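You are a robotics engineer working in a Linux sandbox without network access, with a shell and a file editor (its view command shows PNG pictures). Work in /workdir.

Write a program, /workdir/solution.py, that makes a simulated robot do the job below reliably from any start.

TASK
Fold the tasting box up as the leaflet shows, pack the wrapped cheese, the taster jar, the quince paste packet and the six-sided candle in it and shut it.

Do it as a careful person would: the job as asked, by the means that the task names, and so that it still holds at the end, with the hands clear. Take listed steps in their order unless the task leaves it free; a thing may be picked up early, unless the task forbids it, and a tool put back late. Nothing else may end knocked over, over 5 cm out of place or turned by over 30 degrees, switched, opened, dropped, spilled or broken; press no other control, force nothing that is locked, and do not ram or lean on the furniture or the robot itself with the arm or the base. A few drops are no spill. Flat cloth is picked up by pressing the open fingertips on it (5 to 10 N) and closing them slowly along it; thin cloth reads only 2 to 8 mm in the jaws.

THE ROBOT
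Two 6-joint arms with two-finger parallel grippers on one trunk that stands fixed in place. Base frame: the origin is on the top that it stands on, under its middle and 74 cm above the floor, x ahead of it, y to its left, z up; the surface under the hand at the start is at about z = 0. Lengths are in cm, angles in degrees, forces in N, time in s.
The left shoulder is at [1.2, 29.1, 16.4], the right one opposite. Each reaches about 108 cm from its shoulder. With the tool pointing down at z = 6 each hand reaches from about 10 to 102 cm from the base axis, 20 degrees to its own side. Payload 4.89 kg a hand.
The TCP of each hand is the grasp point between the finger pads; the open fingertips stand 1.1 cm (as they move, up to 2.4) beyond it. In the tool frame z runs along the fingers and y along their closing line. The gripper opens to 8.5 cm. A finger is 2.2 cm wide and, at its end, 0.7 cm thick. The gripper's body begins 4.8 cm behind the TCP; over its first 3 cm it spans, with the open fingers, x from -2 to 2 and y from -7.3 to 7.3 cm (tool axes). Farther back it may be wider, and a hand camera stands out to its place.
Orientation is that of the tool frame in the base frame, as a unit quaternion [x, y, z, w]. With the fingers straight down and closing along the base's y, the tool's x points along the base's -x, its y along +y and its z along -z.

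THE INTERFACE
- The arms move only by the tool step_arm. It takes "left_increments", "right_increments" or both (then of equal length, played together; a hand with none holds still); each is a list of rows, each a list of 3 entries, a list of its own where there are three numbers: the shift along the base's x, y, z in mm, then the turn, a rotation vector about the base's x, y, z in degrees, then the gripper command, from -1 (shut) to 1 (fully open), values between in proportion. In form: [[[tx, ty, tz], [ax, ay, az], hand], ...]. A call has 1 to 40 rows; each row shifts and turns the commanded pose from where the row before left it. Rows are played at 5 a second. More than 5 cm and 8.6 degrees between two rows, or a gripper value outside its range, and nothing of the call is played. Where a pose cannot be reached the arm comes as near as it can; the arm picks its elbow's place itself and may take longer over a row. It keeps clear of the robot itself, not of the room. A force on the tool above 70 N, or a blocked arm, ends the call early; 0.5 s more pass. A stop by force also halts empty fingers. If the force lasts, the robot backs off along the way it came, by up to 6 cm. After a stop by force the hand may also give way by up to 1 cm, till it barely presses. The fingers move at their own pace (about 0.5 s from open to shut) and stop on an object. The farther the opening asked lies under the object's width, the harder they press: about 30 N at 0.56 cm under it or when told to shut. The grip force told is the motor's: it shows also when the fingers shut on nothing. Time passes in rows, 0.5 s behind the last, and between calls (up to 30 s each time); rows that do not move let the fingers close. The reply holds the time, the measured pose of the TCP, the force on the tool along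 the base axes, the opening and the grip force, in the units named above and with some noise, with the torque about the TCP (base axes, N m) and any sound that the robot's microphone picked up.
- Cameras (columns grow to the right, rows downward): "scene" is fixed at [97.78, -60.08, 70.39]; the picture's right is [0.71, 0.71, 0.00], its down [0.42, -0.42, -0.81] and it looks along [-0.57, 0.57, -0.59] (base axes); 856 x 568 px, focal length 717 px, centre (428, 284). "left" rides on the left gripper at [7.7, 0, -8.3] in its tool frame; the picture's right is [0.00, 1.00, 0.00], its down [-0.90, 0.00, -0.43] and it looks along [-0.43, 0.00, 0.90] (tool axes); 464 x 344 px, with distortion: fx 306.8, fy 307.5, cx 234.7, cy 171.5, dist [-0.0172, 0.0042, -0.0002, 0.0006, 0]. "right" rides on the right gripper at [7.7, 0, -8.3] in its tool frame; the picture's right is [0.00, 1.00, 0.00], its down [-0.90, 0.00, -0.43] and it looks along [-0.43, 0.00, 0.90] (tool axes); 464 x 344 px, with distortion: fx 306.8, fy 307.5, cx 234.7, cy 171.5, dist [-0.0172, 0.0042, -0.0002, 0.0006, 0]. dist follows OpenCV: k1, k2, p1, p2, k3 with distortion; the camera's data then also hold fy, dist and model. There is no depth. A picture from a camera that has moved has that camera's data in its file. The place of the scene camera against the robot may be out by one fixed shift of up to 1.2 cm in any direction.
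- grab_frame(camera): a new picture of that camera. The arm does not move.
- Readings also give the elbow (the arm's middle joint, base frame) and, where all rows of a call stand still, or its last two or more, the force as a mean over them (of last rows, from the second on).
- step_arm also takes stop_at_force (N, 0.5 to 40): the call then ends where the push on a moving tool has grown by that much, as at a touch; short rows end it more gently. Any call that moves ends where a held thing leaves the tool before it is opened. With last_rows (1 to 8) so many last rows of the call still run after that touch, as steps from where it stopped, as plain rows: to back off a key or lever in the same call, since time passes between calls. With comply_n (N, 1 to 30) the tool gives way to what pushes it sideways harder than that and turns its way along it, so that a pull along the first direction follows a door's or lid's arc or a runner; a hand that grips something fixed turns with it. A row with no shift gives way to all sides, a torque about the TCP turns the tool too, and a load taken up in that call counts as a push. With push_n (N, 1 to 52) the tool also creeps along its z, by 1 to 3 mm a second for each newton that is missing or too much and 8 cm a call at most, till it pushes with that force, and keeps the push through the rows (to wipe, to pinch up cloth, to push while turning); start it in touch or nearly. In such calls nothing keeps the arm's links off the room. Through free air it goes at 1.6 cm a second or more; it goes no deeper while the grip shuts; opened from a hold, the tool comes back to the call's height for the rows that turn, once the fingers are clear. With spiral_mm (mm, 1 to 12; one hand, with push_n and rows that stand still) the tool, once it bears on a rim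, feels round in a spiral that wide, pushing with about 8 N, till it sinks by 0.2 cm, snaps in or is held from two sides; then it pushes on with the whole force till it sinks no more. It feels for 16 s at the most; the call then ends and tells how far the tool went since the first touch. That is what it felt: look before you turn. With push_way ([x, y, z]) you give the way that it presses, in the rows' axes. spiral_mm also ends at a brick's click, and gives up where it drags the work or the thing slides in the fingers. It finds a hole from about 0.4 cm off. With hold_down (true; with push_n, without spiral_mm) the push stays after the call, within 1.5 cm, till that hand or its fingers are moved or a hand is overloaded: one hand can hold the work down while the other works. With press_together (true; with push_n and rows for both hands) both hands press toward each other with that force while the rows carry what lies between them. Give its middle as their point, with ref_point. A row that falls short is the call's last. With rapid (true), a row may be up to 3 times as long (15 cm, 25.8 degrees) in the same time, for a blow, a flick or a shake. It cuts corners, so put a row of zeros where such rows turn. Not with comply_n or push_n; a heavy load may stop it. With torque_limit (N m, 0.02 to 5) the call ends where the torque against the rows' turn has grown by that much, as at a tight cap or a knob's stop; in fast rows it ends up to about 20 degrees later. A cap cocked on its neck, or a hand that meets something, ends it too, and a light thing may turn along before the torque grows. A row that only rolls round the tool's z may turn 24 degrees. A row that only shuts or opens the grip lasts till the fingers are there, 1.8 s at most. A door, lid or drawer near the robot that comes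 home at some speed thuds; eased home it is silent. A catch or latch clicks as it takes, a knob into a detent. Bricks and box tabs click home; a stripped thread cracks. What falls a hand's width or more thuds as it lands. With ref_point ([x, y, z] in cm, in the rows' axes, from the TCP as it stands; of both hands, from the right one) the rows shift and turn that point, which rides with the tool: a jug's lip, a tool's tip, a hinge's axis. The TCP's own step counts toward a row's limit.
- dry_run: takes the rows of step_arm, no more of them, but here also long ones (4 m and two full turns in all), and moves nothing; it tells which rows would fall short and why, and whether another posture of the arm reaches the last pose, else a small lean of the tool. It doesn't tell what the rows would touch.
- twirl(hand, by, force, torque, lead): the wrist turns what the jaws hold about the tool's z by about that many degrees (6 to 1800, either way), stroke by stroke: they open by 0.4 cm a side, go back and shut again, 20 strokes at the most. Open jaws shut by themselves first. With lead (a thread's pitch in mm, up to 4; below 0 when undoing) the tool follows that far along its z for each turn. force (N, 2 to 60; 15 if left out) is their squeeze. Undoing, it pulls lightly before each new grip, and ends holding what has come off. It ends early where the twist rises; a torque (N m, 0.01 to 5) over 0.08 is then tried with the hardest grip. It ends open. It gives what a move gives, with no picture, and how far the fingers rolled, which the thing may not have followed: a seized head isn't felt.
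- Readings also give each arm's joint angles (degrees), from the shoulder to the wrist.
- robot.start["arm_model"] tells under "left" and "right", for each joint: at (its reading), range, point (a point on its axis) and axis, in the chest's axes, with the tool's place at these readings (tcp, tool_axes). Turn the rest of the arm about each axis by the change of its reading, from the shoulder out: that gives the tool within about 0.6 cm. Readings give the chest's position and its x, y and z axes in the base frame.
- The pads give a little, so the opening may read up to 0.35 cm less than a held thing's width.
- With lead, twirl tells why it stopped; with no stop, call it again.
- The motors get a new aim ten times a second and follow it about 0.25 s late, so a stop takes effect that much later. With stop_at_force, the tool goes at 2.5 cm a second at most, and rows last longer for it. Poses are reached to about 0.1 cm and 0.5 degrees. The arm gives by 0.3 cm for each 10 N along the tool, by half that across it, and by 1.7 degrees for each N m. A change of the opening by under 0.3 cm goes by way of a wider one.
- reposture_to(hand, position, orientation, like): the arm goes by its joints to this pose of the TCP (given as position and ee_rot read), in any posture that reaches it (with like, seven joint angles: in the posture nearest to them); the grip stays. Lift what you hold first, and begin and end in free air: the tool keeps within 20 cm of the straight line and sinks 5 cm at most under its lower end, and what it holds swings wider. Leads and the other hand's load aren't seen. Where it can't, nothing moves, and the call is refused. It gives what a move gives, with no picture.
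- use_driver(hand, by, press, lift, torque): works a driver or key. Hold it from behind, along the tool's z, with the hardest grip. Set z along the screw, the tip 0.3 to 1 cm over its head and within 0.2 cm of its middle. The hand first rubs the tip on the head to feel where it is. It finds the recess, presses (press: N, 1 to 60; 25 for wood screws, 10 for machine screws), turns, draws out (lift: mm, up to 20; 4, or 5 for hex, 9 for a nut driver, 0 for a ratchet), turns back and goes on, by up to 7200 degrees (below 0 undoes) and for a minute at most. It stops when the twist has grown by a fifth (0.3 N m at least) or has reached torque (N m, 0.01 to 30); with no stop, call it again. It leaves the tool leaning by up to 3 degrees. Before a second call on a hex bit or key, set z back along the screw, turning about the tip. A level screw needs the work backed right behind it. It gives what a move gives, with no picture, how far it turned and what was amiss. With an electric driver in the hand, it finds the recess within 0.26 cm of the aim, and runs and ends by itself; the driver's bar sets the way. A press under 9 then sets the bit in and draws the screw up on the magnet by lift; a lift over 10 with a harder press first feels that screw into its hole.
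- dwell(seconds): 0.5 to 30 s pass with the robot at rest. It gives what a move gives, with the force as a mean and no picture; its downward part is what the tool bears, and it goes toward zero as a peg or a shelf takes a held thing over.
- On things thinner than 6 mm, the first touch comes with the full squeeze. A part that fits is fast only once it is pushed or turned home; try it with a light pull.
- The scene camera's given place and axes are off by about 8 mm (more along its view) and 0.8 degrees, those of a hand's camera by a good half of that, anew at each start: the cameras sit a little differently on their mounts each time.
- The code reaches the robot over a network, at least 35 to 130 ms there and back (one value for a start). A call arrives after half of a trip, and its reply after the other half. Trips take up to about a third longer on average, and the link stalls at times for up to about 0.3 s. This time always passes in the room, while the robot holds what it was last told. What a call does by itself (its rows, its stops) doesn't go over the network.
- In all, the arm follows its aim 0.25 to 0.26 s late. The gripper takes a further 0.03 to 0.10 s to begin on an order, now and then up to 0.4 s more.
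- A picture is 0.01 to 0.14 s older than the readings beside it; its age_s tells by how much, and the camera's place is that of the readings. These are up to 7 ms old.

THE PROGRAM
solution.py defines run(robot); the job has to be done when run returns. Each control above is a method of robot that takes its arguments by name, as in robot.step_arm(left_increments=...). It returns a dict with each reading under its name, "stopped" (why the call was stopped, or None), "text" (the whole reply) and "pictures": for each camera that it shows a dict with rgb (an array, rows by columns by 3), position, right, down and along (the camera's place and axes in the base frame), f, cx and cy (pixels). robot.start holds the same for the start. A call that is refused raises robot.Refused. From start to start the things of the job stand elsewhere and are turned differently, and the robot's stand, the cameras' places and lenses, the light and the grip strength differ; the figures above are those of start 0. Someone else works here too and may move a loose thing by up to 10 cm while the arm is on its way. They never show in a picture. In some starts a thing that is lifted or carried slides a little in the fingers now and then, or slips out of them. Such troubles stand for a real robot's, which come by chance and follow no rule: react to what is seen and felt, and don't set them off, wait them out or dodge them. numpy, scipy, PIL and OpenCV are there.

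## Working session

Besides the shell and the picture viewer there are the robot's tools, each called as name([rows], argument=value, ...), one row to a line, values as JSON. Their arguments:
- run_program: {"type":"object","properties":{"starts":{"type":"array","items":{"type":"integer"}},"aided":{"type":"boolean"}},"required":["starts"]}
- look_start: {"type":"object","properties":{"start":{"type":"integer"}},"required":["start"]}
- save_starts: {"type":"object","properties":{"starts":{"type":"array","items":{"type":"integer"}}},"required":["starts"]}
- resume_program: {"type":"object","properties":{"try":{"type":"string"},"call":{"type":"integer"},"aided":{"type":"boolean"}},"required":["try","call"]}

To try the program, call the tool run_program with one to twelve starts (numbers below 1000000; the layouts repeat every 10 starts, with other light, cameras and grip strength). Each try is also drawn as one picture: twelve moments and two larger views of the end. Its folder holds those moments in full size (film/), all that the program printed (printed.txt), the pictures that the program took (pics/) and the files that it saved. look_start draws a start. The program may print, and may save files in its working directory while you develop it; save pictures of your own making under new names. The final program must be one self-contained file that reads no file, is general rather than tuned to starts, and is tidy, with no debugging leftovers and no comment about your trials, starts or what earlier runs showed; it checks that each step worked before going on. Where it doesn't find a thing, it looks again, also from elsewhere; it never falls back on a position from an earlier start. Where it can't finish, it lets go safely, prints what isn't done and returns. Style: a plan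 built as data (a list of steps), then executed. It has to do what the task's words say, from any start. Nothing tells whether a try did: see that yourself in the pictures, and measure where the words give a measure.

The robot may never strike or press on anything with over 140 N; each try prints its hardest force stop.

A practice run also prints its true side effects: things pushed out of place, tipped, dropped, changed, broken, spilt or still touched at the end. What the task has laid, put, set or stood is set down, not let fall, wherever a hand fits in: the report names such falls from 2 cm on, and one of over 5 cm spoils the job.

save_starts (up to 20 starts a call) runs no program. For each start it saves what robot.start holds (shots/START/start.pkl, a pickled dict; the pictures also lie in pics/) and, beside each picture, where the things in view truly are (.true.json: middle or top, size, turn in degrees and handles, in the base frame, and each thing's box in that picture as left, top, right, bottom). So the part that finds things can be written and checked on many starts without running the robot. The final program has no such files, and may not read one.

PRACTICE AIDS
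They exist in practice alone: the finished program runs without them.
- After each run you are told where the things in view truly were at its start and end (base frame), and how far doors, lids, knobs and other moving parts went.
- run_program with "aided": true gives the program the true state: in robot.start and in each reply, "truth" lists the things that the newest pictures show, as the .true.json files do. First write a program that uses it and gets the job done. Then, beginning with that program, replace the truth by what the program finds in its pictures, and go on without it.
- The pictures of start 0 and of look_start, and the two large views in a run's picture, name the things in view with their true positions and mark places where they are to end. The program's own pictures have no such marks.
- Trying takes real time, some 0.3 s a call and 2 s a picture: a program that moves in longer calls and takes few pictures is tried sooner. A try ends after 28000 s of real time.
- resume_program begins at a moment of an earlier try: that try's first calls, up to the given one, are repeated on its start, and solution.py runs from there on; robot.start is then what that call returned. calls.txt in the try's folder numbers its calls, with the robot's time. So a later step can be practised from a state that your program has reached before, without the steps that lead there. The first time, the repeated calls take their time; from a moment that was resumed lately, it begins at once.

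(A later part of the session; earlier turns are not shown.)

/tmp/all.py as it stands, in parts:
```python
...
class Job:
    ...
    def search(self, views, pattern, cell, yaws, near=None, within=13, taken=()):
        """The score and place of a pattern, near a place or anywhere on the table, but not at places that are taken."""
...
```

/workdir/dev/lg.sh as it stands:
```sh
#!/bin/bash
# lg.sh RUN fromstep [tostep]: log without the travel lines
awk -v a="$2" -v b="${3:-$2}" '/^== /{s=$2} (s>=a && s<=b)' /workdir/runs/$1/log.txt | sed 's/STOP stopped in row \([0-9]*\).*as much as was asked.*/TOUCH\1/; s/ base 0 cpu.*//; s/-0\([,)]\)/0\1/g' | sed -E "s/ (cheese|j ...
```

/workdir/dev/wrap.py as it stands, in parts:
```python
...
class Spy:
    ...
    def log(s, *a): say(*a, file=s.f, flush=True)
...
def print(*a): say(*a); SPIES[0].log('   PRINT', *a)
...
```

run_program(starts=[30,35,39,31,38], aided=true)

```text
start 30: the program ran to its end; ended at 1193 s after 614 calls; force stops 0; side effects: none; picture: runs/056_start30/film.png
truly, at the start (base frame, cm): tasting box middle [50.6, -12.3, 0.2], turned -15.0 degrees; wrapped cheese middle [29.0, -40.2, 1.4], turned 36.0 degrees; tasting box inside top [50.6, -12.2, 0.3], turned -15.0 degrees; taster jar middle [40.3, -36.4, 1.6], turned -117.0 degrees; quince paste packet middle [24.7, -26.8, 1.2], turned -24.0 degrees; tasting box back wall middle [53.8, -0.4, 0.2], turned to -0.0 degrees (shut 90.0, open 0.0); tasting box lid middle [56.8, 11.0, 0.2], turned to 0.0 degrees (shut 90.0, open 0.0); tasting box right back ear middle [65.2, -3.5, 0.2], turned to 0.0 degrees (shut 90.0, open 0.0); tasting box right lid wing middle [67.3, 8.5, 0.2], turned to 0.0 degrees (shut 90.0, open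 0.0); tasting box left back ear middle [42.4, 2.6, 0.2], turned to 0.0 degrees (shut 90.0, open 0.0); tasting box left lid wing middle [46.5, 14.1, 0.2], turned to 0.0 degrees (shut 90.0, open 0.0); tasting box inner wall middle [45.9, -30.0, 0.2], turned to -0.0 degrees (shut 90.0, open 0.0); tasting box wall top middle [46.6, -27.1, 0.2], turned to -0.0 degrees (shut 90.0, open 0.0); tasting box lid flap middle [59.8, 21.9, 0.2], turned to 0.0 degrees (shut 90.0, open 0.0); tasting box front wall middle [47.4, -24.2, 0.2], turned to -0.0 degrees (shut 90.0, open 0.0); tasting box right side middle [62.0, -15.4, 0.2], turned to -0.0 degrees (shut 90.0, open 0.0)
truly, at the end (base frame, cm): tasting box middle [44.5, -20.3, 0.2], turned -143.0 degrees; tasting box lid middle [44.9, -20.9, 5.2], turned to 94.0 degrees (shut 90.0, open 0.0); tasting box back wall middle [50.4, -28.1, 2.8], turned to 87.7 degrees (shut 90.0, open 0.0); tasting box wall top middle [38.9, -12.9, 5.5], turned to 80.1 degrees (shut 90.0, open 0.0); tasting box right lid wing middle [37.9, -25.8, 3.1], turned to 93.8 degrees (shut 90.0, open 0.0); tasting box left lid wing middle [51.6, -15.5, 3.1], turned to 93.6 degrees (shut 90.0, open 0.0); tasting box right side middle [37.2, -25.9, 2.8], turned to 89.7 degrees (shut 90.0, open 0.0); tasting box left side middle [51.8, -14.8, 2.8], turned to 90.9 degrees (shut 90.0, open 0.0); tasting box front wall middle [38.7, -12.6, 2.8], turned to 89.6 degrees (shut 90.0, open 0.0); tasting box inner wall middle [39.1, -13.2, 3.0], turned to 99.0 degrees (shut 90.0, open 0.0); tasting box lid flap middle [39.4, -13.5, 2.7], turned to 85.8 degrees (shut 90.0, open 0.0); leaflet middle [17.6, 1.6, 13.3], turned 89.0 degrees
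truly, parts that move: tasting box back wall turns from 90 (shut) to 0 (open) degrees: -0 at the start, -2.3 to 90.5 on the way, 87.7 at the end; tasting box lid turns from 90 (shut) to 0 (open) degrees: 0 at the start, -2.7 to 94 on the way, 94 at the end; tasting box right back ear turns from 90 (shut) to 0 (open) degrees: 0 at the start, -78.9 to 169.2 on the way, 89.5 at the end; tasting box right lid wing turns from 90 (shut) to 0 (open) degrees: 0 at the start, -0.1 to 168 on the way, 93.8 at the end; tasting box left back ear turns from 90 (shut) to 0 (open) degrees: 0 at the start, -78.9 to 168.1 on the way, 89.5 at the end; tasting box left lid wing turns from 90 (shut) to 0 (open) degrees: 0 at the start, 0 to 166.7 on the way, 93.6 at the end; tasting box inner wall turns from 90 (shut) to 0 (open) degrees: -0 at the start, -0 to 109.9 on the way, 99 at the end; tasting box wall top turns from 90 (shut) to 0 (open) degrees: -0 at the start, -0 to 97.9 on the way, 80.1 at the end
left 0 clock 1192.6

start 35: the program ran to its end; ended at 1133 s after 593 calls; force stops 0; side effects: none; picture: runs/056_start35/film.png
truly, at the start (base frame, cm): tasting box middle [48.5, -5.1, 0.2], turned 3.0 degrees; wrapped cheese middle [56.2, -30.7, 1.4], turned 122.0 degrees; tasting box inside top [48.5, -4.9, 0.3], turned 3.0 degrees; taster jar middle [33.1, -33.2, 1.6], turned -99.0 degrees; quince paste packet middle [25.3, -18.0, 1.2], turned -149.0 degrees; six-sided candle middle [61.3, 30.1, 1.3], turned 149.0 degrees; tasting box right front ear middle [61.0, -16.6, 0.2], turned to -0.0 degrees (shut 90.0, open 0.0); tasting box inner wall middle [49.6, -23.3, 0.2], turned to -0.0 degrees (shut 90.0, open 0.0); tasting box right back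 ear middle [59.6, 7.8, 0.2], turned to 0.0 degrees (shut 90.0, open 0.0); tasting box wall top middle [49.4, -20.4, 0.2], turned to -0.0 degrees (shut 90.0, open 0.0); tasting box back wall middle [47.8, 7.2, 0.2], turned to -0.0 degrees (shut 90.0, open 0.0); tasting box right lid wing middle [57.8, 20.0, 0.2], turned to 0.0 degrees (shut 90.0, open 0.0); tasting box front wall middle [49.2, -17.4, 0.2], turned to -0.0 degrees (shut 90.0, open 0.0); tasting box lid middle [47.1, 19.0, 0.2], turned to 0.0 degrees (shut 90.0, open 0.0); tasting box right side middle [60.3, -4.4, 0.2], turned to 0.0 degrees (shut 90.0, open 0.0); tasting box left back ear middle [36.0, 6.4, 0.2], turned to 0.0 degrees (shut 90.0, open 0.0)
truly, at the end (base frame, cm): tasting box middle [53.2, -13.4, 0.2], turned -127.0 degrees; tasting box lid middle [53.7, -13.9, 5.2], turned to 93.5 degrees (shut 90.0, open 0.0); tasting box back wall middle [60.9, -19.4, 2.8], turned to 87.7 degrees (shut 90.0, open 0.0); tasting box wall top middle [45.7, -7.7, 5.5], turned to 81.3 degrees (shut 90.0, open 0.0); tasting box right lid wing middle [48.2, -20.5, 3.1], turned to 92.0 degrees (shut 90.0, open 0.0); tasting box left lid wing middle [58.7, -6.9, 3.2], turned to 94.7 degrees (shut 90.0, open 0.0); tasting box right side middle [47.6, -20.7, 2.8], turned to 89.9 degrees (shut 90.0, open 0.0); tasting box left side middle [58.7, -6.2, 2.8], turned to 89.9 degrees (shut 90.0, open 0.0); tasting box front wall middle [45.5, -7.5, 2.8], turned to 89.5 degrees (shut 90.0, open 0.0); tasting box inner wall middle [46.0, -8.0, 2.9], turned to 97.8 degrees (shut 90.0, open 0.0); tasting box lid flap middle [46.4, -8.3, 2.8], turned to 86.3 degrees (shut 90.0, open 0.0); leaflet middle [18.4, 14.0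, 13.3], turned 86.0 degrees
truly, parts that move: tasting box right front ear turns from 90 (shut) to 0 (open) degrees: -0 at the start, -78.9 to 153 on the way, 89.6 at the end; tasting box inner wall turns from 90 (shut) to 0 (open) degrees: -0 at the start, -0 to 109.7 on the way, 97.8 at the end; tasting box right back ear turns from 90 (shut) to 0 (open) degrees: 0 at the start, -78.8 to 171.3 on the way, 90 at the end; tasting box wall top turns from 90 (shut) to 0 (open) degrees: -0 at the start, -0 to 96.6 on the way, 81.3 at the end; tasting box back wall turns from 90 (shut) to 0 (open) degrees: -0 at the start, -0.3 to 90.5 on the way, 87.7 at the end; tasting box right lid wing turns from 90 (shut) to 0 (open) degrees: 0 at the start, 0 to 166.9 on the way, 92 at the end; tasting box front wall turns from 90 (shut) to 0 (open) degrees: -0 at the start, -0 to 90.5 on the way, 89.5 at the end; tasting box lid turns from 90 (shut) to 0 (open) degrees: 0 at the start, -2.8 to 93.5 on the way, 93.5 at the end
pack the candle: the candle is not in the fingers
left 0 clock 1132.5

start 39: the program ran to its end; ended at 1081 s after 565 calls; force stops 0; side effects: none; picture: runs/056_start39/film.png
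truly, at the start (base frame, cm): tasting box middle [48.8, -20.9, 0.2], turned -8.0 degrees; wrapped cheese middle [61.1, -45.7, 1.4], turned 150.0 degrees; tasting box inside top [48.9, -20.7, 0.3], turned -8.0 degrees; taster jar middle [45.6, -47.3, 1.6], turned 123.0 degrees; quince paste packet middle [27.1, -37.2, 1.2], turned 101.0 degrees; six-sided candle middle [38.6, 24.0, 1.3], turned -139.0 degrees; tasting box back wall middle [50.5, -8.7, 0.2], turned to -0.0 degrees (shut 90.0, open 0.0); tasting box left back ear middle [38.8, -7.2, 0.2], turned to 0.0 degrees (shut 90.0, open 0.0); tasting box lid middle [52.1, 3.0, 0.2], turned to 0.0 degrees (shut 90.0, open 0.0); tasting box left lid wing middle [41.4, 4.8, 0.2], turned to 0.0 degrees (shut 90.0, open 0.0); tasting box right back ear middle [62.2, -10.3, 0.2], turned to 0.0 degrees (shut 90.0, open 0.0); tasting box right lid wing middle [62.8, 1.9, 0.2], turned to 0.0 degrees (shut 90.0, open 0.0); tasting box left side middle [37.1, -19.3, 0.2], turned to 0.0 degrees (shut 90.0, open 0.0); tasting box lid flap middle [53.6, 14.2, 0.2], turned to 0.0 degrees (shut 90.0, open 0.0); leaflet middle [17.9, 1.4, 13.3], turned 89.0 degrees; tasting box right side middle [60.5, -22.5, 0.2], turned to 0.0 degrees (shut 90.0, open 0.0)
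truly, at the end (base frame, cm): tasting box middle [41.8, -20.2, 0.2], turned -150.0 degrees; tasting box lid middle [42.1, -20.8, 5.1], turned to 94.1 degrees (shut 90.0, open 0.0); tasting box back wall middle [46.6, -28.7, 2.8], turned to 87.8 degrees (shut 90.0, open 0.0); tasting box wall top middle [37.1, -12.1, 5.5], turned to 80.4 degrees (shut 90.0, open 0.0); tasting box right lid wing middle [34.5, -24.8, 3.0], turned to 92.5 degrees (shut 90.0, open 0.0); tasting box left lid wing middle [49.4, -16.3, 3.1], turned to 93.3 degrees (shut 90.0, open 0.0); tasting box right side middle [33.8, -24.7, 2.8], turned to 90.2 degrees (shut 90.0, open 0.0); leaflet middle [17.9, 1.4, 13.3], turned 89.0 degrees; tasting box left side middle [49.7, -15.6, 2.8], turned to 89.6 degrees (shut 90.0, open 0.0); tasting box front wall middle [37.0, -11.8, 2.8], turned to 89.5 degrees (shut 90.0, open 0.0); tasting box inner wall middle [37.3, -12.4, 3.0], turned to 98.7 degrees (shut 90.0, open 0.0); tasting box lid flap middle [37.5, -12.8, 2.6], turned to 85.7 degrees (shut 90.0, open 0.0)
truly, parts that move: tasting box back wall turns from 90 (shut) to 0 (open) degrees: -0 at the start, -0 to 90.5 on the way, 87.8 at the end; tasting box left back ear turns from 90 (shut) to 0 (open) degrees: 0 at the start, -78.4 to 169.6 on the way, 92.2 at the end; tasting box lid turns from 90 (shut) to 0 (open) degrees: 0 at the start, -2.9 to 94.1 on the way, 94.1 at the end; tasting box left lid wing turns from 90 (shut) to 0 (open) degrees: 0 at the start, 0 to 168.4 on the way, 93.3 at the end; tasting box right back ear turns from 90 (shut) to 0 (open) degrees: 0 at the start, -78.8 to 167.8 on the way, 89.7 at the end; tasting box right lid wing turns from 90 (shut) to 0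 (open) degrees: 0 at the start, -0.2 to 169 on the way, 92.5 at the end; tasting box left side turns from 90 (shut) to 0 (open) degrees: 0 at the start, 0 to 161.1 on the way, 89.6 at the end; tasting box lid flap turns from 90 (shut) to 0 (open) degrees: 0 at the start, 0 to 121.2 on the way, 85.7 at the end
left 0 clock 1081.3

start 31: the program ran to its end; ended at 1290 s after 674 calls; force stops 1, the hardest at 70 N; side effects: none; picture: runs/056_start31/film.png
truly, at the start (base frame, cm): tasting box middle [52.5, -8.8, 0.2], turned 4.0 degrees; wrapped cheese middle [42.9, -44.1, 1.4], turned -136.0 degrees; tasting box inside top [52.5, -8.7, 0.3], turned 4.0 degrees; taster jar middle [34.4, -40.1, 1.6], turned -14.0 degrees; quince paste packet middle [45.2, -35.8, 1.2], turned 4.0 degrees; six-sided candle middle [39.9, 36.2, 1.3], turned 111.0 degrees; tasting box back wall middle [51.6, 3.5, 0.2], turned to -0.0 degrees (shut 90.0, open 0.0); tasting box right back ear middle [63.4, 4.2, 0.2], turned to 0.0 degrees (shut 90.0, open 0.0); tasting box lid middle [50.8, 15.2, 0.2], turned to 0.0 degrees (shut 90.0, open 0.0); tasting box left front ear middle [41.6, -21.9, 0.2], turned to -0.0 degrees (shut 90.0, open 0.0); tasting box right lid wing middle [61.5, 16.3, 0.2], turned to 0.0 degrees (shut 90.0, open 0.0); tasting box left back ear middle [39.8, 2.5, 0.2], turned to 0.0 degrees (shut 90.0, open 0.0); tasting box right side middle [64.3, -8.0, 0.2], turned to -0.0 degrees (shut 90.0, open 0.0); tasting box left lid wing middle [40.0, 14.8, 0.2], turned to 0.0 degrees (shut 90.0, open 0.0); tasting box inner wall middle [53.8, -27.1, 0.2], turned to -0.0 degrees (shut 90.0, open 0.0); tasting box wall top middle [53.6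, -24.1, 0.2], turned to -0.0 degrees (shut 90.0, open 0.0)
truly, at the end (base frame, cm): tasting box middle [48.8, 19.4, 0.2], turned -15.0 degrees; tasting box lid middle [49.0, 20.0, 5.2], turned to 94.0 degrees (shut 90.0, open 0.0); tasting box back wall middle [51.3, 28.8, 2.8], turned to 87.7 degrees (shut 90.0, open 0.0); tasting box right back ear middle [57.2, 26.8, 2.8], turned to 89.5 degrees (shut 90.0, open 0.0); tasting box wall top middle [46.4, 10.3, 5.5], turned to 81.6 degrees (shut 90.0, open 0.0); tasting box left lid wing middle [40.6, 22.0, 3.1], turned to 92.6 degrees (shut 90.0, open 0.0); tasting box right lid wing middle [57.3, 17.5, 3.1], turned to 91.8 degrees (shut 90.0, open 0.0); tasting box left side middle [40.0, 21.7, 2.8], turned to 91.2 degrees (shut 90.0, open 0.0); tasting box front wall middle [46.3, 10.0, 2.8], turned to 89.5 degrees (shut 90.0, open 0.0); tasting box right side middle [57.7, 17.0, 2.8], turned to 89.7 degrees (shut 90.0, open 0.0); tasting box inner wall middle [46.5, 10.7, 2.9], turned to 97.5 degrees (shut 90.0, open 0.0); leaflet middle [16.5, -2.3, 13.3], turned 89.0 degrees
truly, parts that move: tasting box back wall turns from 90 (shut) to 0 (open) degrees: -0 at the start, -0.2 to 90.5 on the way, 87.7 at the end; tasting box right back ear turns from 90 (shut) to 0 (open) degrees: 0 at the start, -78.9 to 167.7 on the way, 89.5 at the end; tasting box lid turns from 90 (shut) to 0 (open) degrees: 0 at the start, -2.5 to 94 on the way, 94 at the end; tasting box left front ear turns from 90 (shut) to 0 (open) degrees: -0 at the start, -78 to 152.3 on the way, 89.6 at the end; tasting box right lid wing turns from 90 (shut) to 0 (open) degrees: 0 at the start, 0 to 165.8 on the way, 91.8 at the end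; tasting box left back ear turns from 90 (shut) to 0 (open) degrees: 0 at the start, -78 to 168.5 on the way, 89.5 at the end; tasting box right side turns from 90 (shut) to 0 (open) degrees: -0 at the start, -0 to 161.4 on the way, 89.7 at the end; tasting box left lid wing turns from 90 (shut) to 0 (open) degrees: 0 at the start, 0 to 166.5 on the way, 92.6 at the end
fold up the flap: stopped in row 2 (right hand): the force on the tool passed its limit at 70 N (the readings are from after the stop); the commanded pose is now the measured one
left 0 clock 1290.2

start 38: the program ran to its end; ended at 1749 s after 887 calls; force stops 0; side effects: none; picture: runs/056_start38/film.png
truly, at the start (base frame, cm): tasting box middle [11.6, 24.3, 0.2], turned -179.0 degrees; wrapped cheese middle [0.9, 61.5, 1.4], turned 66.0 degrees; tasting box inside top [11.6, 24.2, 0.3], turned -179.0 degrees; taster jar middle [32.3, 39.2, 1.6], turned -58.0 degrees; quince paste packet middle [20.7, 59.7, 1.2], turned 12.0 degrees; six-sided candle middle [2.9, -24.9, 1.3], turned 41.0 degrees; leaflet middle [39.9, 3.7, 13.3], turned -87.0 degrees; tasting box left back ear middle [23.6, 12.3, 0.2], turned to 0.0 degrees (shut 90.0, open 0.0); tasting box left lid wing middle [22.8, 0.1, 0.2], turned to 0.0 degrees (shut 90.0, open 0.0); tasting box left side middle [23.4, 24.6, 0.2], turned to 0.0 degrees (shut 90.0, open 0.0); tasting box lid middle [12.0, 0.2, 0.2], turned to 0.0 degrees (shut 90.0, open 0.0); tasting box back wall middle [11.8, 12.0, 0.2], turned to -0.0 degrees (shut 90.0, open 0.0); tasting box lid flap middle [12.2, -11.1, 0.2], turned to 0.0 degrees (shut 90.0, open 0.0)
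truly, at the end (base frame, cm): leaflet middle [40.1, 3.7, 13.3], turned -87.0 degrees
truly, parts that move: tasting box left back ear turns from 90 (shut) to 0 (open) degrees: 0 at the start, -78.8 to 169.4 on the way, 89.5 at the end; tasting box left lid wing turns from 90 (shut) to 0 (open) degrees: 0 at the start, 0 to 166.6 on the way, 93 at the end; tasting box left side turns from 90 (shut) to 0 (open) degrees: 0 at the start, 0 to 161.4 on the way, 91.2 at the end; tasting box lid turns from 90 (shut) to 0 (open) degrees: 0 at the start, -2.9 to 93.8 on the way, 93.8 at the end; tasting box back wall turns from 90 (shut) to 0 (open) degrees: -0 at the start, -1.4 to 90.5 on the way, 87.7 at the end; tasting box lid flap turns from 90 (shut) to 0 (open) degrees: 0 at the start, -1.1 to 123.7 on the way, 86 at the end; tasting box right side turns from 90 (shut) to 0 (open) degrees: 0 at the start, 0 to 160.9 on the way, 90 at the end; tasting box right front ear turns from 90 (shut) to 0 (open) degrees: -0 at the start, -77.8 to 150.7 on the way, 89.6 at the end
fold up the right side: the jar is not in the fingers
fold up the back wall: the back wall slips off the fingers
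fold up the back wall: the back wall slips off the fingers
pack the jar: the jar is not in the fingers
left 0 clock 1748.6
```

```bash
cd /workdir && bash dev/lg.sh 056_start31 11 | cut -c1-170 | head -40; echo; bash dev/lg.sh 056_start38 8 | cut -c1-150 | grep -v "travel\|let_go" | head -120
```

```text
== 11 fold up the flap at call 454
   CHOICE left 1 3.3 cpu 0
   SEE#65 True err (-0.02,0.12,-0.28) wt:90/81 iw:90/98
461 855s hold_down<start R4 tip(0.06,20.94,1.65) w0.01 F(0,0,0) |   
462 857s touch<hold_down R13 tip(0.01,20.95,0.85) w0.01 F(0,0,0) | lid=-1 at=(40.8,-4.0,-15.8) tilt=5 TOUCH7
463 859s press<hold_down R6 tip(0.01,20.93,0.73) w0.01 F(-1,-3,46) | lid=0  
   SEE#66 True err (0.02,0.08,-0.00) wt:90/81 iw:90/98 base 5 cpu 0.2
467 862s work L9 tip(-0.15,39.54,0.77) w0.00 F(-1,0,-1) rF(0,-3,46) |   
468 863s touch<feel_table L6 tip(-0.09,39.50,-0.01) w0.00 F(0,0,0) rF(-1,-4,46) |  TOUCH6
469 865s skim<work L7 tip(0.07,39.03,0.00) w0.00 F(-1,-1,4) rF(0,-2,46) |   
470 868s bear_on<work L9 tip(0.09,38.83,0.01) w0.00 F(0,9,3) rF(-1,-2,46) |   
471 869s bear_on<work L6 tip(0.09,38.83,0.04) w0.00 F(0,16,0) rF(-1,-3,45) |   
472 872s work L10 tip(0.08,38.40,1.97) w0.00 F(-2,16,3) rF(0,-3,46) | flap=26  
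473 873s work L3 tip(0.04,39.61,0.83) w0.00 F(0,0,0) rF(-1,-3,46) | flap=7  
474 875s skim<work L9 tip(0.05,38.98,0.00) w0.00 F(0,0,1) rF(0,-3,46) |   
475 878s work L9 tip(0.10,38.76,0.01) w0.00 F(-3,11,3) rF(0,-3,46) |   
476 884s work L29 tip(0.13,33.77,3.22) w0.00 F(-1,3,1) rF(0,-3,46) | flap=102  
477 887s work L10 tip(0.09,39.05,8.03) w0.00 F(0,1,-1) rF(1,-2,46) | flap=52  
479 889s back_off<let_go R5 tip(-0.09,20.84,0.83) w0.01 F(0,1,2) | bw=3 at=(40.8,-4.1,-15.6) tilt=3 STOP stopped in row 2 (right hand): the force on the tool passed its l
   PRINT fold up the flap: stopped in row 2 (right hand): the force on the tool passed its limit at 70 N (the readings are from after the stop); the commanded pose is now
   RETREAT
480 890s retreat<retreat L3 tip(0.17,39.11,18.05) w0.00 F(0,0,0) |   
481 892s back_off<retreat L4 tip(0.20,39.25,24.10) w0.00 F(0,1,0) | tilt=2  
483 895s back_off<let_go R5 tip(-0.26,20.66,7.87) w0.01 F(1,0,0) | lid=-1 at=(40.8,-4.1,-15.8) tilt=0  
   SEE#67 True err (-0.03,0.14,-0.01) wt:90/81 iw:90/98
   CHOICE left -1 3.3 cpu 0
   SEE#68 True err (-0.05,0.07,0.10) wt:90/81 iw:90/98
493 907s hold_down<start R4 tip(-0.05,21.00,1.53) w0.01 F(0,1,0) |   
494 909s touch<hold_down R13 tip(-0.03,20.99,0.82) w0.01 F(-1,0,2) | lid=0 at=(40.8,-4.1,-15.6) tilt=3 TOUCH6
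495 911s press<hold_down R6 tip(0.04,20.98,0.72) w0.01 F(1,-3,46) |   
   SEE#69 True err (0.00,0.12,-0.09) wt:90/81 iw:90/98 base 4 cpu 0.2
499 914s work L9 tip(-0.07,39.48,0.69) w0.00 F(0,0,1) rF(-1,-3,47) |   
500 915s touch<feel_table L6 tip(-0.00,39.58,0.02) w0.00 F(-1,-1,1) rF(0,-2,46) |  TOUCH6
501 917s skim<work L7 tip(0.04,39.07,0.02) w0.00 F(0,0,2) rF(-1,-2,46) |   
502 920s work L8 tip(0.06,38.54,0.01) w0.00 F(-1,0,2) rF(0,-1,45) |   
503 926s work L29 tip(-0.00,33.74,3.19) w0.00 F(1,3,2) rF(0,-3,46) | flap=103  
504 928s work L10 tip(0.09,39.02,8.00) w0.00 F(0,-1,-1) rF(-1,-2,45) | wt=82 flap=55  
506 932s back_off<let_go R5 tip(-0.17,20.73,5.41) w0.01 F(1,-1,0) | bw=2 lid=-1 at=(40.8,-4.3,-15.6) tilt=0  
   SEE#70 True err (-0.07,0.21,-0.17) wt:90/82 iw:90/98

== 8 fold up the back wall at call 444
   CHOICE right (-1, 1) 3.3 cpu 0
   SEE#67 True err (-0.06,-0.00,-0.12) wt:90/80 iw:90/99
450 863s hold_down<start L4 tip(0.00,-0.91,1.68) w0.00 F(0,0,0) |   
451 865s touch<hold_down L13 tip(-0.01,-0.90,0.86) w0.00 F(0,0,1) |  TOUCH6
452 867s press<hold_down L6 tip(-0.00,-0.93,0.80) w0.00 F(1,1,49) |   
   SEE#68 True err (-0.07,0.01,-0.10) wt:90/80 iw:90/99
456 869s lift<work lF(1,1,47) R7 tip(-14.99,28.75,0.85) w0.00 F(0,0,0) |   
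457 871s touch<feel_table lF(1,1,47) R6 tip(-14.99,28.76,0.01) w0.00 F(0,0,0) |  TOUCH6
458 873s skim<lift lF(0,1,47) R6 tip(-14.40,28.73,0.01) w0.00 F(1,1,2) |   
459 874s lift<work lF(1,1,47) R4 tip(-14.37,28.75,0.01) w0.00 F(-2,-1,4) |   
460 876s press<lift lF(0,1,48) R6 tip(-14.30,28.76,0.03) w0.00 F(-5,2,4) |   
461 884s carry<lift lF(1,1,47) R38 tip(-11.27,24.32,12.17) w0.00 F(0,0,-2) | at=(45.0,24.3,88.4)  
462 886s back_off<lift lF(2,0,47) R4 tip(-15.59,24.33,12.00) w0.00 F(0,0,0) |   
463 887s lift<work lF(2,1,48) R4 tip(-15.60,24.32,18.02) w0.00 F(1,0,0) |   
   SEE#69 True err (-0.06,0.04,-0.31) iw:90/99
467 890s lift<work lF(1,1,48) R8 tip(-14.89,28.65,0.82) w0.00 F(0,-1,0) |   
468 892s touch<feel_table lF(0,1,47) R6 tip(-14.92,28.72,0.03) w0.00 F(-1,0,-1) |  TOUCH6
469 894s skim<lift lF(1,0,48) R6 tip(-14.26,28.79,0.02) w0.00 F(-1,1,3) |   
470 895s lift<work lF(1,0,49) R4 tip(-14.22,28.79,0.02) w0.00 F(-4,-1,4) |   
471 897s press<lift lF(2,1,48) R6 tip(-14.17,28.80,0.03) w0.00 F(-7,0,4) |   
472 905s carry<lift lF(2,1,47) R38 tip(-9.24,24.35,12.17) w0.00 F(0,0,0) | flap=-1 at=(45.1,24.3,88.0)  
473 907s back_off<lift lF(2,0,47) R5 tip(-15.61,24.45,12.13) w0.00 F(0,0,0) |   
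474 908s lift<work lF(2,0,49) R3 tip(-15.61,24.46,18.19) w0.00 F(1,0,0) |   
   SEE#70 True err (-0.11,0.03,-0.09) iw:90/99 base -0 cpu 0.1
478 911s lift<work lF(2,1,48) R8 tip(-14.89,28.62,0.77) w0.00 F(0,0,-1) |   
479 913s touch<feel_table lF(1,1,47) R6 tip(-14.90,28.71,0.01) w0.00 F(0,0,0) |  TOUCH6
480 915s skim<lift lF(2,1,48) R7 tip(-14.47,28.73,0.03) w0.00 F(0,-1,0) |   
481 916s lift<work lF(1,0,48) R4 tip(-14.43,28.67,0.03) w0.00 F(-5,2,1) | flap=0 at=(45.1,24.3,87.8)  
482 918s press<lift lF(2,0,48) R6 tip(-14.33,28.70,0.02) w0.00 F(-8,3,1) | at=(45.1,24.4,87.9)  
483 926s carry<lift lF(2,1,47) R38 tip(-8.44,24.16,12.22) w0.00 F(0,0,0) | at=(45.1,24.4,87.7)  
484 928s back_off<lift lF(3,0,48) R5 tip(-15.76,24.13,12.16) w0.00 F(0,0,1) |   
485 929s lift<work lF(2,1,48) R3 tip(-15.87,24.13,18.19) w0.00 F(0,-1,0) |   
   SEE#71 True err (-0.08,0.05,-0.07) iw:90/99 base -0 cpu 0.2
   PRINT fold up the back wall: the back wall slips off the fingers
   RETREAT
489 931s retreat<retreat lF(2,0,47) R3 tip(-15.87,24.13,18.18) w0.00 F(0,0,0) |   
490 932s back_off<retreat lF(2,0,48) R4 tip(-15.73,24.06,24.11) w0.00 F(1,0,0) |   
   SEE#72 True err (-0.14,0.03,-0.04) wt:90/80 iw:90/99 base -1 cpu 0.1
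   CHOICE right (-1, 1) 3.3 cpu 0
   SEE#73 True err (-0.06,0.05,-0.03) wt:90/80 iw:90/99 base -1 cpu 0.1
502 944s hold_down<start L4 tip(0.10,-0.88,1.70) w0.00 F(0,-1,0) |   
503 945s touch<hold_down L13 tip(0.08,-0.72,0.85) w0.00 F(0,0,1) | at=(45.1,24.4,87.9) TOUCH6
504 947s press<hold_down L6 tip(0.09,-0.76,0.78) w0.00 F(1,1,47) | at=(45.1,24.3,87.8)  
   SEE#74 True err (-0.08,0.04,-0.23) wt:90/80 iw:90/99
508 950s lift<work lF(1,2,49) R7 tip(-15.06,28.79,0.85) w0.00 F(0,-1,-1) |   
509 952s touch<feel_table lF(1,2,48) R6 tip(-14.87,28.82,0.00) w0.00 F(0,0,1) |  TOUCH6
510 954s skim<lift lF(0,1,48) R6 tip(-14.30,28.80,0.02) w0.00 F(0,0,1) |   
511 955s lift<work lF(1,2,48) R4 tip(-14.22,28.81,0.00) w0.00 F(-3,2,3) |   
512 957s press<lift lF(1,2,48) R6 tip(-14.20,28.81,0.00) w0.00 F(-4,1,3) |   
513 965s carry<lift lF(0,1,48) R38 tip(-9.87,24.25,12.18) w0.00 F(0,0,0) | flap=-1 lw=1 at=(45.1,24.4,87.5)  
514 966s back_off<lift lF(2,0,48) R4 tip(-15.60,24.30,12.09) w0.00 F(0,-1,0) |   
515 968s lift<work lF(1,1,48) R3 tip(-15.54,24.28,18.24) w0.00 F(0,0,-1) |   
   SEE#75 True err (-0.04,0.04,-0.04) wt:90/80 iw:90/99 base 1 cpu 0.1
519 970s lift<work lF(2,2,48) R8 tip(-15.00,28.62,0.73) w0.00 F(-1,0,-1) |   
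520 972s touch<feel_table lF(1,1,48) R6 tip(-15.00,28.59,0.00) w0.00 F(0,1,0) |  TOUCH6
521 974s skim<lift lF(1,1,47) R6 tip(-14.43,28.70,0.02) w0.00 F(1,0,0) |   
522 976s lift<work lF(0,1,48) R4 tip(-14.33,28.76,0.02) w0.00 F(-3,-1,2) |   
523 977s press<lift lF(1,2,47) R6 tip(-14.30,28.76,0.02) w0.00 F(-6,0,5) |   
524 986s carry<lift lF(1,1,48) R38 tip(-9.27,24.32,12.20) w0.00 F(0,0,0) | flap=0 lw=0 at=(45.1,24.4,87.3)  
525 987s back_off<lift lF(2,1,47) R5 tip(-15.54,24.34,12.15) w0.00 F(-1,0,0) |   
526 989s lift<work lF(2,1,46) R4 tip(-15.44,24.32,18.18) w0.00 F(1,0,0) |   
   SEE#76 True err (-0.04,0.10,-0.02) iw:90/99
530 992s lift<work lF(1,1,47) R8 tip(-14.93,28.56,0.75) w0.00 F(0,1,0) |   
531 993s touch<feel_table lF(1,1,48) R6 tip(-14.79,28.62,0.04) w0.00 F(0,0,0) | at=(45.2,24.4,87.3) TOUCH6
532 995s skim<lift lF(2,0,47) R6 tip(-14.43,28.80,0.03) w0.00 F(0,1,0) |   
533 996s lift<work lF(2,1,48) R4 tip(-14.30,28.76,0.02) w0.00 F(-1,1,1) |   
534 998s press<lift lF(2,0,48) R6 tip(-14.31,28.74,0.02) w0.00 F(-6,0,2) | at=(45.2,24.4,87.1)  
535 1006s carry<lift lF(3,1,48) R38 tip(-8.60,24.27,12.24) w0.00 F(0,0,0) | flap=-1 at=(45.2,24.4,86.8)  
536 1008s back_off<lift lF(3,1,47) R5 tip(-15.67,24.24,12.22) w0.00 F(1,1,-1) |   
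537 1010s lift<work lF(3,0,48) R4 tip(-15.76,24.26,18.14) w0.00 F(0,0,0) |   
   SEE#77 True err (-0.09,0.05,-0.04) iw:90/99 base -1 cpu 0.2
   PRINT fold up the back wall: the back wall slips off the fingers
   RETREAT
541 1011s retreat<retreat lF(3,0,47) R3 tip(-15.76,24.26,18.13) w0.00 F(0,1,0) |   
542 1013s back_off<retreat lF(3,0,48) R5 tip(-15.67,24.30,24.14) w0.00 F(0,1,0) |   
   SEE#78 True err (-0.15,0.04,-0.01) wt:90/80 iw:90/99 base -1 cpu 0.2
   SEE#79 True err (0.10,0.09,-0.28) wt:90/80 iw:90/99 base -0 cpu 0.2
555 1034s drag<stroke L6 tip(9.51,-0.12,3.36) w2.41 F(0,0,0) |   
556 1035s drag<stroke L5 tip(9.14,-0.14,3.35) w0.27 F(-1,0,0) | at=(45.1,24.8,86.3)  
557 1042s drag<stroke L29 tip(9.12,-0.14,3.37) w0.27 F(0,0,0) | at=(53.2,9.9,78.9)  
558 1043s drag<stroke L3 tip(9.09,-0.15,3.46) w2.40 F(0,0,-1) | at=(53.3,10.0,79.0)  
   SEE#80 True err (0.01,0.10,0.07) wt:90/80 iw:90/99
   CHOICE right (-1, -1) 2.3 cpu 6
   SEE#81 True err (-0.07,0.03,-0.10) wt:90/80 iw:90/99 base -1 cpu 0.2
569 1059s hold_down<start L4 tip(0.10,-1.01,1.79) w0.00 F(0,0,0) | at=(53.3,10.0,79.1)  
570 1061s touch<hold_down L13 tip(0.12,-0.97,0.85) w0.00 F(1,-1,0) | at=(53.3,10.0,79.0) TOUCH7
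571 1063s press<hold_down L6 tip(0.11,-0.98,0.78) w0.00 F(-1,2,48) |   
   SEE#82 True err (-0.11,-0.01,-0.14) iw:90/99 base -1 cpu 0.1
575 1066s lift<work lF(-1,2,48) R9 tip(-15.21,28.80,0.86) w0.00 F(0,0,-1) |   
576 1068s touch<feel_table lF(0,0,48) R6 tip(-15.05,28.86,0.01) w0.00 F(0,0,0) |  TOUCH6
577 1070s skim<lift lF(-1,2,48) R7 tip(-14.39,28.71,0.00) w0.00 F(0,0,2) |   
578 1071s lift<work lF(-2,1,48) R4 tip(-14.27,28.71,0.00) w0.00 F(-2,-1,4) | flap=0  
579 1073s press<lift lF(0,2,48) R6 tip(-14.24,28.72,0.00) w0.00 F(-5,1,4) |   
580 1081s carry<lift lF(1,1,48) R38 tip(-11.02,24.24,12.22) w0.00 F(0,0,0) | lw=1 at=(53.3,10.0,78.5)  
581 1083s back_off<lift lF(1,2,48) R4 tip(-15.72,24.08,12.22) w0.00 F(1,0,0) |   
582 1084s lift<work lF(1,1,48) R4 tip(-15.72,24.16,18.25) w0.00 F(1,0,0) |   
   SEE#83 True err (-0.10,-0.02,-0.18) iw:90/99 base -1 cpu 0.2
586 1087s lift<work lF(1,1,48) R8 tip(-14.90,28.94,0.76) w0.00 F(1,0,0) |   
587 1089s touch<feel_table lF(1,2,48) R6 tip(-15.05,28.96,0.02) w0.00 F(1,0,0) |  TOUCH5
588 1090s skim<lift lF(0,1,48) R6 tip(-14.33,28.73,0.00) w0.00 F(-1,-1,1) |   
589 1092s lift<work lF(0,1,48) R4 tip(-14.27,28.77,0.02) w0.00 F(-3,-2,3) |   
590 1094s press<lift lF(1,1,48) R6 tip(-14.24,28.78,0.01) w0.00 F(-7,-2,3) |   
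591 1102s carry<lift lF(5,1,48) R38 tip(-14.29,24.13,12.14) w0.00 F(-7,1,0) | bw=29 lid=13 lw=3 at=(53.3,10.2,77.2)  
592 1107s carry<lift lF(6,1,46) R23 tip(-14.26,18.44,16.75) w0.00 F(-8,2,1) | bw=52 lid=12 lw=4 at=(53.4,10.3,76.8)  
593 1113s carry<lift lF(6,1,47) R24 tip(-14.19,6.97,18.84) w0.00 F(-7,0,2) | bw=88 lid=10 lw=5 at=(53.4,10.3,76.2)  
594 1121s carry<lift lF(5,1,48) R40 tip(-9.20,27.65,5.36) w0.00 F(-1,-1,1) | bw=17 lid=-3 lw=1  
595 1124s carry<lift lF(4,0,48) R9 tip(-7.58,28.49,1.33) w0.00 F(0,1,0) | bw=5 at=(53.4,10.3,76.0)  
596 1126s back_off<lift lF(5,1,46) R6 tip(-16.80,28.14,1.40) w0.00 F(0,0,0) | at=(53.4,10.2,76.2)  
597 1127s lift<work lF(5,0,48) R3 tip(-16.67,28.12,7.29) w0.00 F(-1,0,-1) | at=(53.4,10.2,76.4)  
   SEE#84 True err (-0.08,0.09,-0.02) wt:90/80 iw:90/99 base -1 cpu 0.2
```

```bash
cd /workdir && cat > dev/e36.py <<'E'
import glob,re,sys
for d in sorted(glob.glob('/workdir/runs/0[45][0-9]_start*')):
    try: L=open(d+'/log.txt').read()
    except: continue
    for n in sys.argv[1:]:
        m=re.search(rf'== {n} .*?(?=\n== |\Z)',L,re.S)
        if not m: continue
        out=[]; ls=m[0].split('\n')
        for i,l in enumerate(ls):
            if 'CHOICE' in l: out.append(re.sub(r' cpu.*|CHOICE| ','',l))
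            if 'press<lift' in l and i+1<len(ls):
                F=re.search(r'w[\d.]+ F(\(.*?\))',l)[1]; nx=ls[i+1]; t=re.search(r'tip\(([-\d.]+)',nx); a=' '.join(re.findall(r'(?:bw|lid|fw|lw|rw)=-?\d+',nx))
                out.append(f'[{F} {t and t[1]} {a}]')
        print(d[14:],' '.join(out))
E
python3 dev/e36.py 8 | tail -52 | cut -c1-260
```

```text
044_start5 right(1,1)3.2 right(1,-1)3.2
045_start5 right(1,1)1.6 [(5,-1,1) 14.18 bw=20 lid=14 rw=4] [(-0,0,-1) 5.11 ] right(1,-1)1.6 [(6,1,-1) 14.29 bw=23 lid=12 rw=3] [(-0,-0,1) 5.32 ]
046_start5 right(1,1)1.6 [(4,-1,1) 14.24 bw=31 lid=14 rw=5] [(5,3,0) 14.29 bw=40 lid=8 rw=2] [(5,2,-0) 14.25 bw=40 lid=5]
047_start5 right(1,1)1.7 [(6,2,-0) 14.31 bw=33 rw=3]
049_start4 left(1,-1)2.2 [(5,1,0) 14.23 bw=43 lid=12 rw=5] [(6,3,1) 14.25 bw=50]
049_start5 right(1,1)4.0 [(5,-1,0) 14.28 bw=44 lid=12 rw=4] [(6,2,-0) 14.35 bw=53]
049_start6 left(1,-1)2.3 [(4,-2,-0) 14.26 bw=45 rw=3]
050_start10 right(1,1)2.5 [(6,-1,1) 14.30 bw=46 rw=3]
050_start11 left(-1,-1)4.0 [(-5,-1,4) -12.62 bw=2 lid=-2 lw=1] [(-5,-0,4) -13.03 bw=6] [(-5,2,3) -12.19 bw=3 lid=-3] left(-1,-1)4.0 [(-3,2,2) -13.56 bw=5 lid=-2] [(-5,-2,7) -14.27 bw=48 lw=2]
050_start12 left(-1,1)2.7 [(-6,0,4) -13.42 bw=4 lid=-2 lw=1] [(-3,0,1) -14.29 bw=49 lid=10 lw=2]
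050_start13 left(1,-1)2.2 left(1,-1)2.2 left(1,-1)2.3 left(1,1)2.3 [(4,-0,0) 14.19 bw=44 lid=12 rw=5] [(6,2,0) 14.34 bw=50 lid=6 rw=2]
050_start14 left(1,1)2.2 [(5,0,-0) 14.25 bw=45 lid=12 rw=4]
050_start15 right(1,1)4.0 [(5,-1,0) 14.25 bw=45 rw=3]
050_start16 left(1,-1)2.1 left(1,-1)2.1 left(-1,1)4.0 [(-6,-1,5) -11.70 lw=1] [(-6,2,4) -14.29 bw=44 lw=4] [(-3,3,1) -14.29 bw=52]
050_start17 left(-1,1)2.6 [(-6,2,4) -11.11 lw=1] left(-1,-1)2.8 left(-1,-1)3.8 [(-5,1,6) -12.07 bw=1 lid=-1 lw=1] left(-1,1)3.7
050_start18 right(-1,1)2.1 [(-2,-1,2) -14.24 bw=45 lid=12 lw=4]
050_start19 left(-1,1)2.1 [(-5,-0,5) -13.37 bw=4 lid=-2 lw=1] [(-5,-0,5) -14.30 bw=48 lw=2]
054_start20 left(-1,-1)3.7 [(-8,1,5) -14.26 bw=27 lw=4] left(-1,-1)3.6 [(-4,0,4) -14.26 bw=35 lw=2] [(-5,1,4) -14.23 bw=40]
054_start21 left(-1,1)2.7 [(-4,1,2) -12.88 bw=2 lid=-2 lw=1] [(-6,2,1) -14.31 bw=31 lw=3]
054_start23 left(1,-1)2.1 [(6,-0,1) 14.24 bw=29 rw=4]
054_start24 left(1,1)2.2 [(5,2,-1) 14.37 bw=30 lid=12 rw=4]
054_start25 right(1,1)3.8 [(6,1,-0) 14.26 bw=30 lid=13 rw=4]
054_start28 right(-1,1)2.3 [(-6,3,0) -14.24 bw=28 lw=5] [(-6,2,0) -14.24 bw=39 lw=2]
054_start29 left(-1,1)2.0 [(-6,-2,4) -14.25 bw=28 lw=4] [(-6,2,4) -14.30 bw=37 lw=2]
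055_start30 left(-1,-1)2.2 [(-6,2,5) -12.28 lw=1] [(-8,2,4) -14.28 bw=29 lw=4] [(-7,2,5) -14.29 bw=40]
055_start31 left(-1,-1)3.4 [(-6,2,1) -14.21 bw=28 lw=5] [(-7,1,4) -14.39 bw=37 lw=2]
055_start32 left(1,-1)2.1 [(6,2,0) 14.20 bw=29 lid=13 rw=5] [(5,0,0) 14.35 bw=41 lid=5]
055_start33 left(1,-1)2.1 [(7,1,-1) 14.29 bw=30 lid=13 rw=4]
055_start34 left(-1,1)2.9 [(-6,2,8) -12.51 bw=2 lid=-1 lw=1] [(-6,1,4) -14.27 bw=30 lid=13 lw=4]
055_start35 right(1,1)4.0 [(6,0,-1) 14.36 bw=31 lid=12 rw=3]
055_start36 left(-1,1)4.0 [(-5,1,4) -11.60 bw=1 lid=-1 lw=1] [(-6,-2,4) -11.70 bw=0 lid=0] [(-6,-0,8) -14.24 bw=28 lw=4] left(-1,-1)4.0 [(-6,2,2) -14.35 bw=41 lid=3]
055_start37 left(1,1)2.2 [(5,0,0) 14.28 bw=29 lid=13 rw=5] [(6,-0,1) 14.27 bw=39 lid=6 rw=1]
055_start38 right(-1,1)2.0 [(-6,2,1) -14.22 bw=29 lw=4] [(-8,3,2) -14.32 bw=40 lid=4]
055_start39 left(-1,1)3.1 [(-3,-1,4) -14.27 bw=28 lw=5] [(-6,2,5) -14.23 bw=35 lw=2]
056_start30 right(1,1)1.7 [(7,1,0) 14.27 bw=31 rw=4]
056_start31 left(-1,-1)3.4 [(-7,-1,4) -12.31 bw=1 lid=-1 lw=1] [(-7,0,4) -14.29 bw=30 lid=13 lw=3]
056_start35 left(-1,-1)3.2 [(-5,3,-0) -14.25 bw=29 lid=13 lw=4] [(-8,-1,8) -14.27 bw=39 lid=7]
056_start38 right(-1,1)3.3 [(-5,2,4) -11.27 ] [(-7,0,4) -9.24 ] [(-8,3,1) -8.44 ] right(-1,1)3.3 [(-4,1,3) -9.87 lw=1] [(-6,0,5) -9.27 lw=0] [(-6,0,2) -8.60 ] right(-1,-1)2.3 [(-5,1,4) -11.02 lw=1] [(-7,-2,3) -14.29 bw=29 lid=13 lw=3]
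056_start39 right(1,1)3.1 [(5,-0,-1) 14.23 bw=30 lid=12 rw=3]
```

```bash
cd /workdir && for r in 055_start32 055_start35 056_start39 055_start34 055_start36 056_start31; do echo $r; bash dev/lg.sh $r 8 | grep -E "feel_table|skim|lift<work.*tip\(.*,0\.[0-9]*\)|press<lift" | head -5 | cut -c1-110; done; python3 dev/e36.py 4 | tail -22 | cut -c1-200
```

```text
055_start32
287 511s lift<work L9 tip(14.90,28.94,0.61) w0.00 F(0,0,-1) rF(-3,-2,48) |   
288 512s touch<feel_table L6 tip(14.90,28.82,-0.34) w0.00 F(0,0,0) rF(-4,0,47) |   
289 514s feel_table<lift L4 tip(14.92,28.82,0.07) w0.00 F(1,-1,-1) rF(-4,-1,47) |   
290 516s skim<lift L6 tip(14.32,28.82,0.03) w0.00 F(0,0,0) rF(-4,-2,46) |   
291 517s lift<work L4 tip(14.24,28.79,0.08) w0.00 F(2,1,0) rF(-4,-1,47) |   
055_start35
299 533s lift<work lF(1,-1,49) R9 tip(15.36,28.45,0.81) w0.00 F(0,0,0) | at=(44.6,-10.4,-62.7)  
300 535s touch<feel_table lF(1,-2,48) R6 tip(15.29,28.70,-0.28) w0.00 F(0,0,0) |   
301 536s feel_table<lift lF(1,-2,49) R4 tip(15.17,28.65,0.14) w0.00 F(1,0,0) |   
302 538s skim<lift lF(1,-2,48) R7 tip(14.59,28.62,-0.06) w0.00 F(1,-1,1) |   
304 541s press<lift lF(0,-2,49) R6 tip(14.27,28.61,-0.03) w0.00 F(6,0,-1) | at=(44.6,-10.3,-62.5)  
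056_start39
292 543s lift<work lF(-1,-3,47) R9 tip(14.96,28.60,0.83) w0.02 F(0,0,0) |   
293 545s touch<feel_table lF(-2,-2,48) R6 tip(15.02,28.60,-0.26) w0.02 F(-1,1,0) | at=(42.1,-17.5,-76.6)  
294 546s feel_table<lift lF(-2,-2,47) R4 tip(15.01,28.55,0.14) w0.02 F(0,0,0) |   
295 548s skim<lift lF(-1,-2,48) R7 tip(14.44,28.60,0.01) w0.02 F(1,0,0) |   
296 549s lift<work lF(-1,-1,48) R4 tip(14.28,28.53,0.02) w0.02 F(2,0,0) |   
055_start34
313 552s lift<work L8 tip(-14.62,28.82,0.53) w0.01 F(0,0,0) rF(-2,-1,48) |   
314 553s touch<feel_table L6 tip(-14.77,28.78,0.02) w0.01 F(1,0,0) rF(-2,0,48) |  TOUCH6
315 555s skim<lift L6 tip(-14.35,28.66,0.00) w0.01 F(-2,1,6) rF(-2,0,48) |   
316 557s lift<work L4 tip(-14.23,28.66,0.00) w0.01 F(-7,1,7) rF(-2,0,48) |   
317 558s press<lift L6 tip(-14.22,28.66,0.00) w0.01 F(-6,2,8) rF(-2,-1,48) |   
055_start36
307 555s lift<work L8 tip(-14.95,28.56,0.62) w0.01 F(0,0,1) rF(-3,-2,47) |   
308 556s touch<feel_table L6 tip(-14.96,28.60,0.02) w0.01 F(0,0,0) rF(-1,-2,48) |  TOUCH6
309 558s skim<lift L6 tip(-14.53,28.52,0.01) w0.01 F(0,1,3) rF(-2,-1,47) |   
310 560s lift<work L4 tip(-14.38,28.57,0.01) w0.01 F(-5,0,4) rF(-2,-1,47) |   
311 561s press<lift L6 tip(-14.34,28.59,0.01) w0.01 F(-5,1,4) rF(-2,-1,47) |   
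056_start31
349 629s lift<work L8 tip(-15.08,28.83,0.75) w0.00 F(0,0,0) rF(0,-3,48) |   
350 630s touch<feel_table L6 tip(-15.06,28.83,0.01) w0.00 F(1,0,0) rF(1,-3,48) |  TOUCH6
351 632s skim<lift L7 tip(-14.32,28.83,0.01) w0.00 F(0,-1,1) rF(0,-3,47) |   
352 634s lift<work L4 tip(-14.27,28.82,0.01) w0.00 F(-2,0,3) rF(0,-2,47) |   
353 636s press<lift L6 tip(-14.26,28.85,0.02) w0.00 F(-7,-1,4) rF(1,-3,47) |   
054_start23 right(1,-1)4.0 [(7,-1,0) 9.75 fw=38]
054_start24 right(1,1)4.0 [(8,-3,-0) 9.72 fw=37]
054_start25 right(-1,-1)4.0 [(-11,0,8) -9.77 fw=34]
054_start26 left(1,1)4.0 [(8,0,-0) 9.78 fw=36]
054_start27 left(1,1)4.0 [(7,-1,0) 9.78 fw=38]
054_start28 left(1,1)4.0 [(8,-2,6) 9.78 fw=35]
054_start29 right(-1,1)2.5 [(-9,1,4) -9.84 fw=36]
055_start30 right(1,-1)2.7 [(6,-0,-1) 9.82 fw=37]
055_start31 left(1,1)2.5 [(9,-2,-0) 9.80 fw=38]
055_start32 left(1,1)4.0 [(8,1,1) 9.82 fw=38]
055_start33 right(1,-1)4.0 [(8,1,-0) 9.74 fw=37]
055_start34 right(1,1)4.0 [(7,0,0) 9.81 fw=37]
055_start35 right(-1,-1)4.0 [(-8,-1,4) -9.77 fw=36]
055_start36 left(1,1)4.0 [(7,-2,-0) 9.76 fw=37]
055_start37 right(1,1)4.0 [(9,-0,1) 9.74 fw=36 bw=1 lid=-1]
055_start38 left(1,1)4.0 [(7,1,5) 9.76 fw=36]
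055_start39 right(1,-1)3.0 [(7,-0,2) 9.82 fw=36]
056_start30 right(1,-1)2.7 [(6,-0,0) 9.75 fw=37]
056_start31 left(1,1)2.6 [(7,-1,0) 9.75 fw=38]
056_start35 right(-1,-1)4.0 [(-9,-1,4) -9.79 fw=36]
056_start38 left(1,1)4.0 [(9,-0,3) 9.77 fw=36]
056_start39 right(1,-1)3.6 [(8,-0,2) 9.76 fw=37]
```

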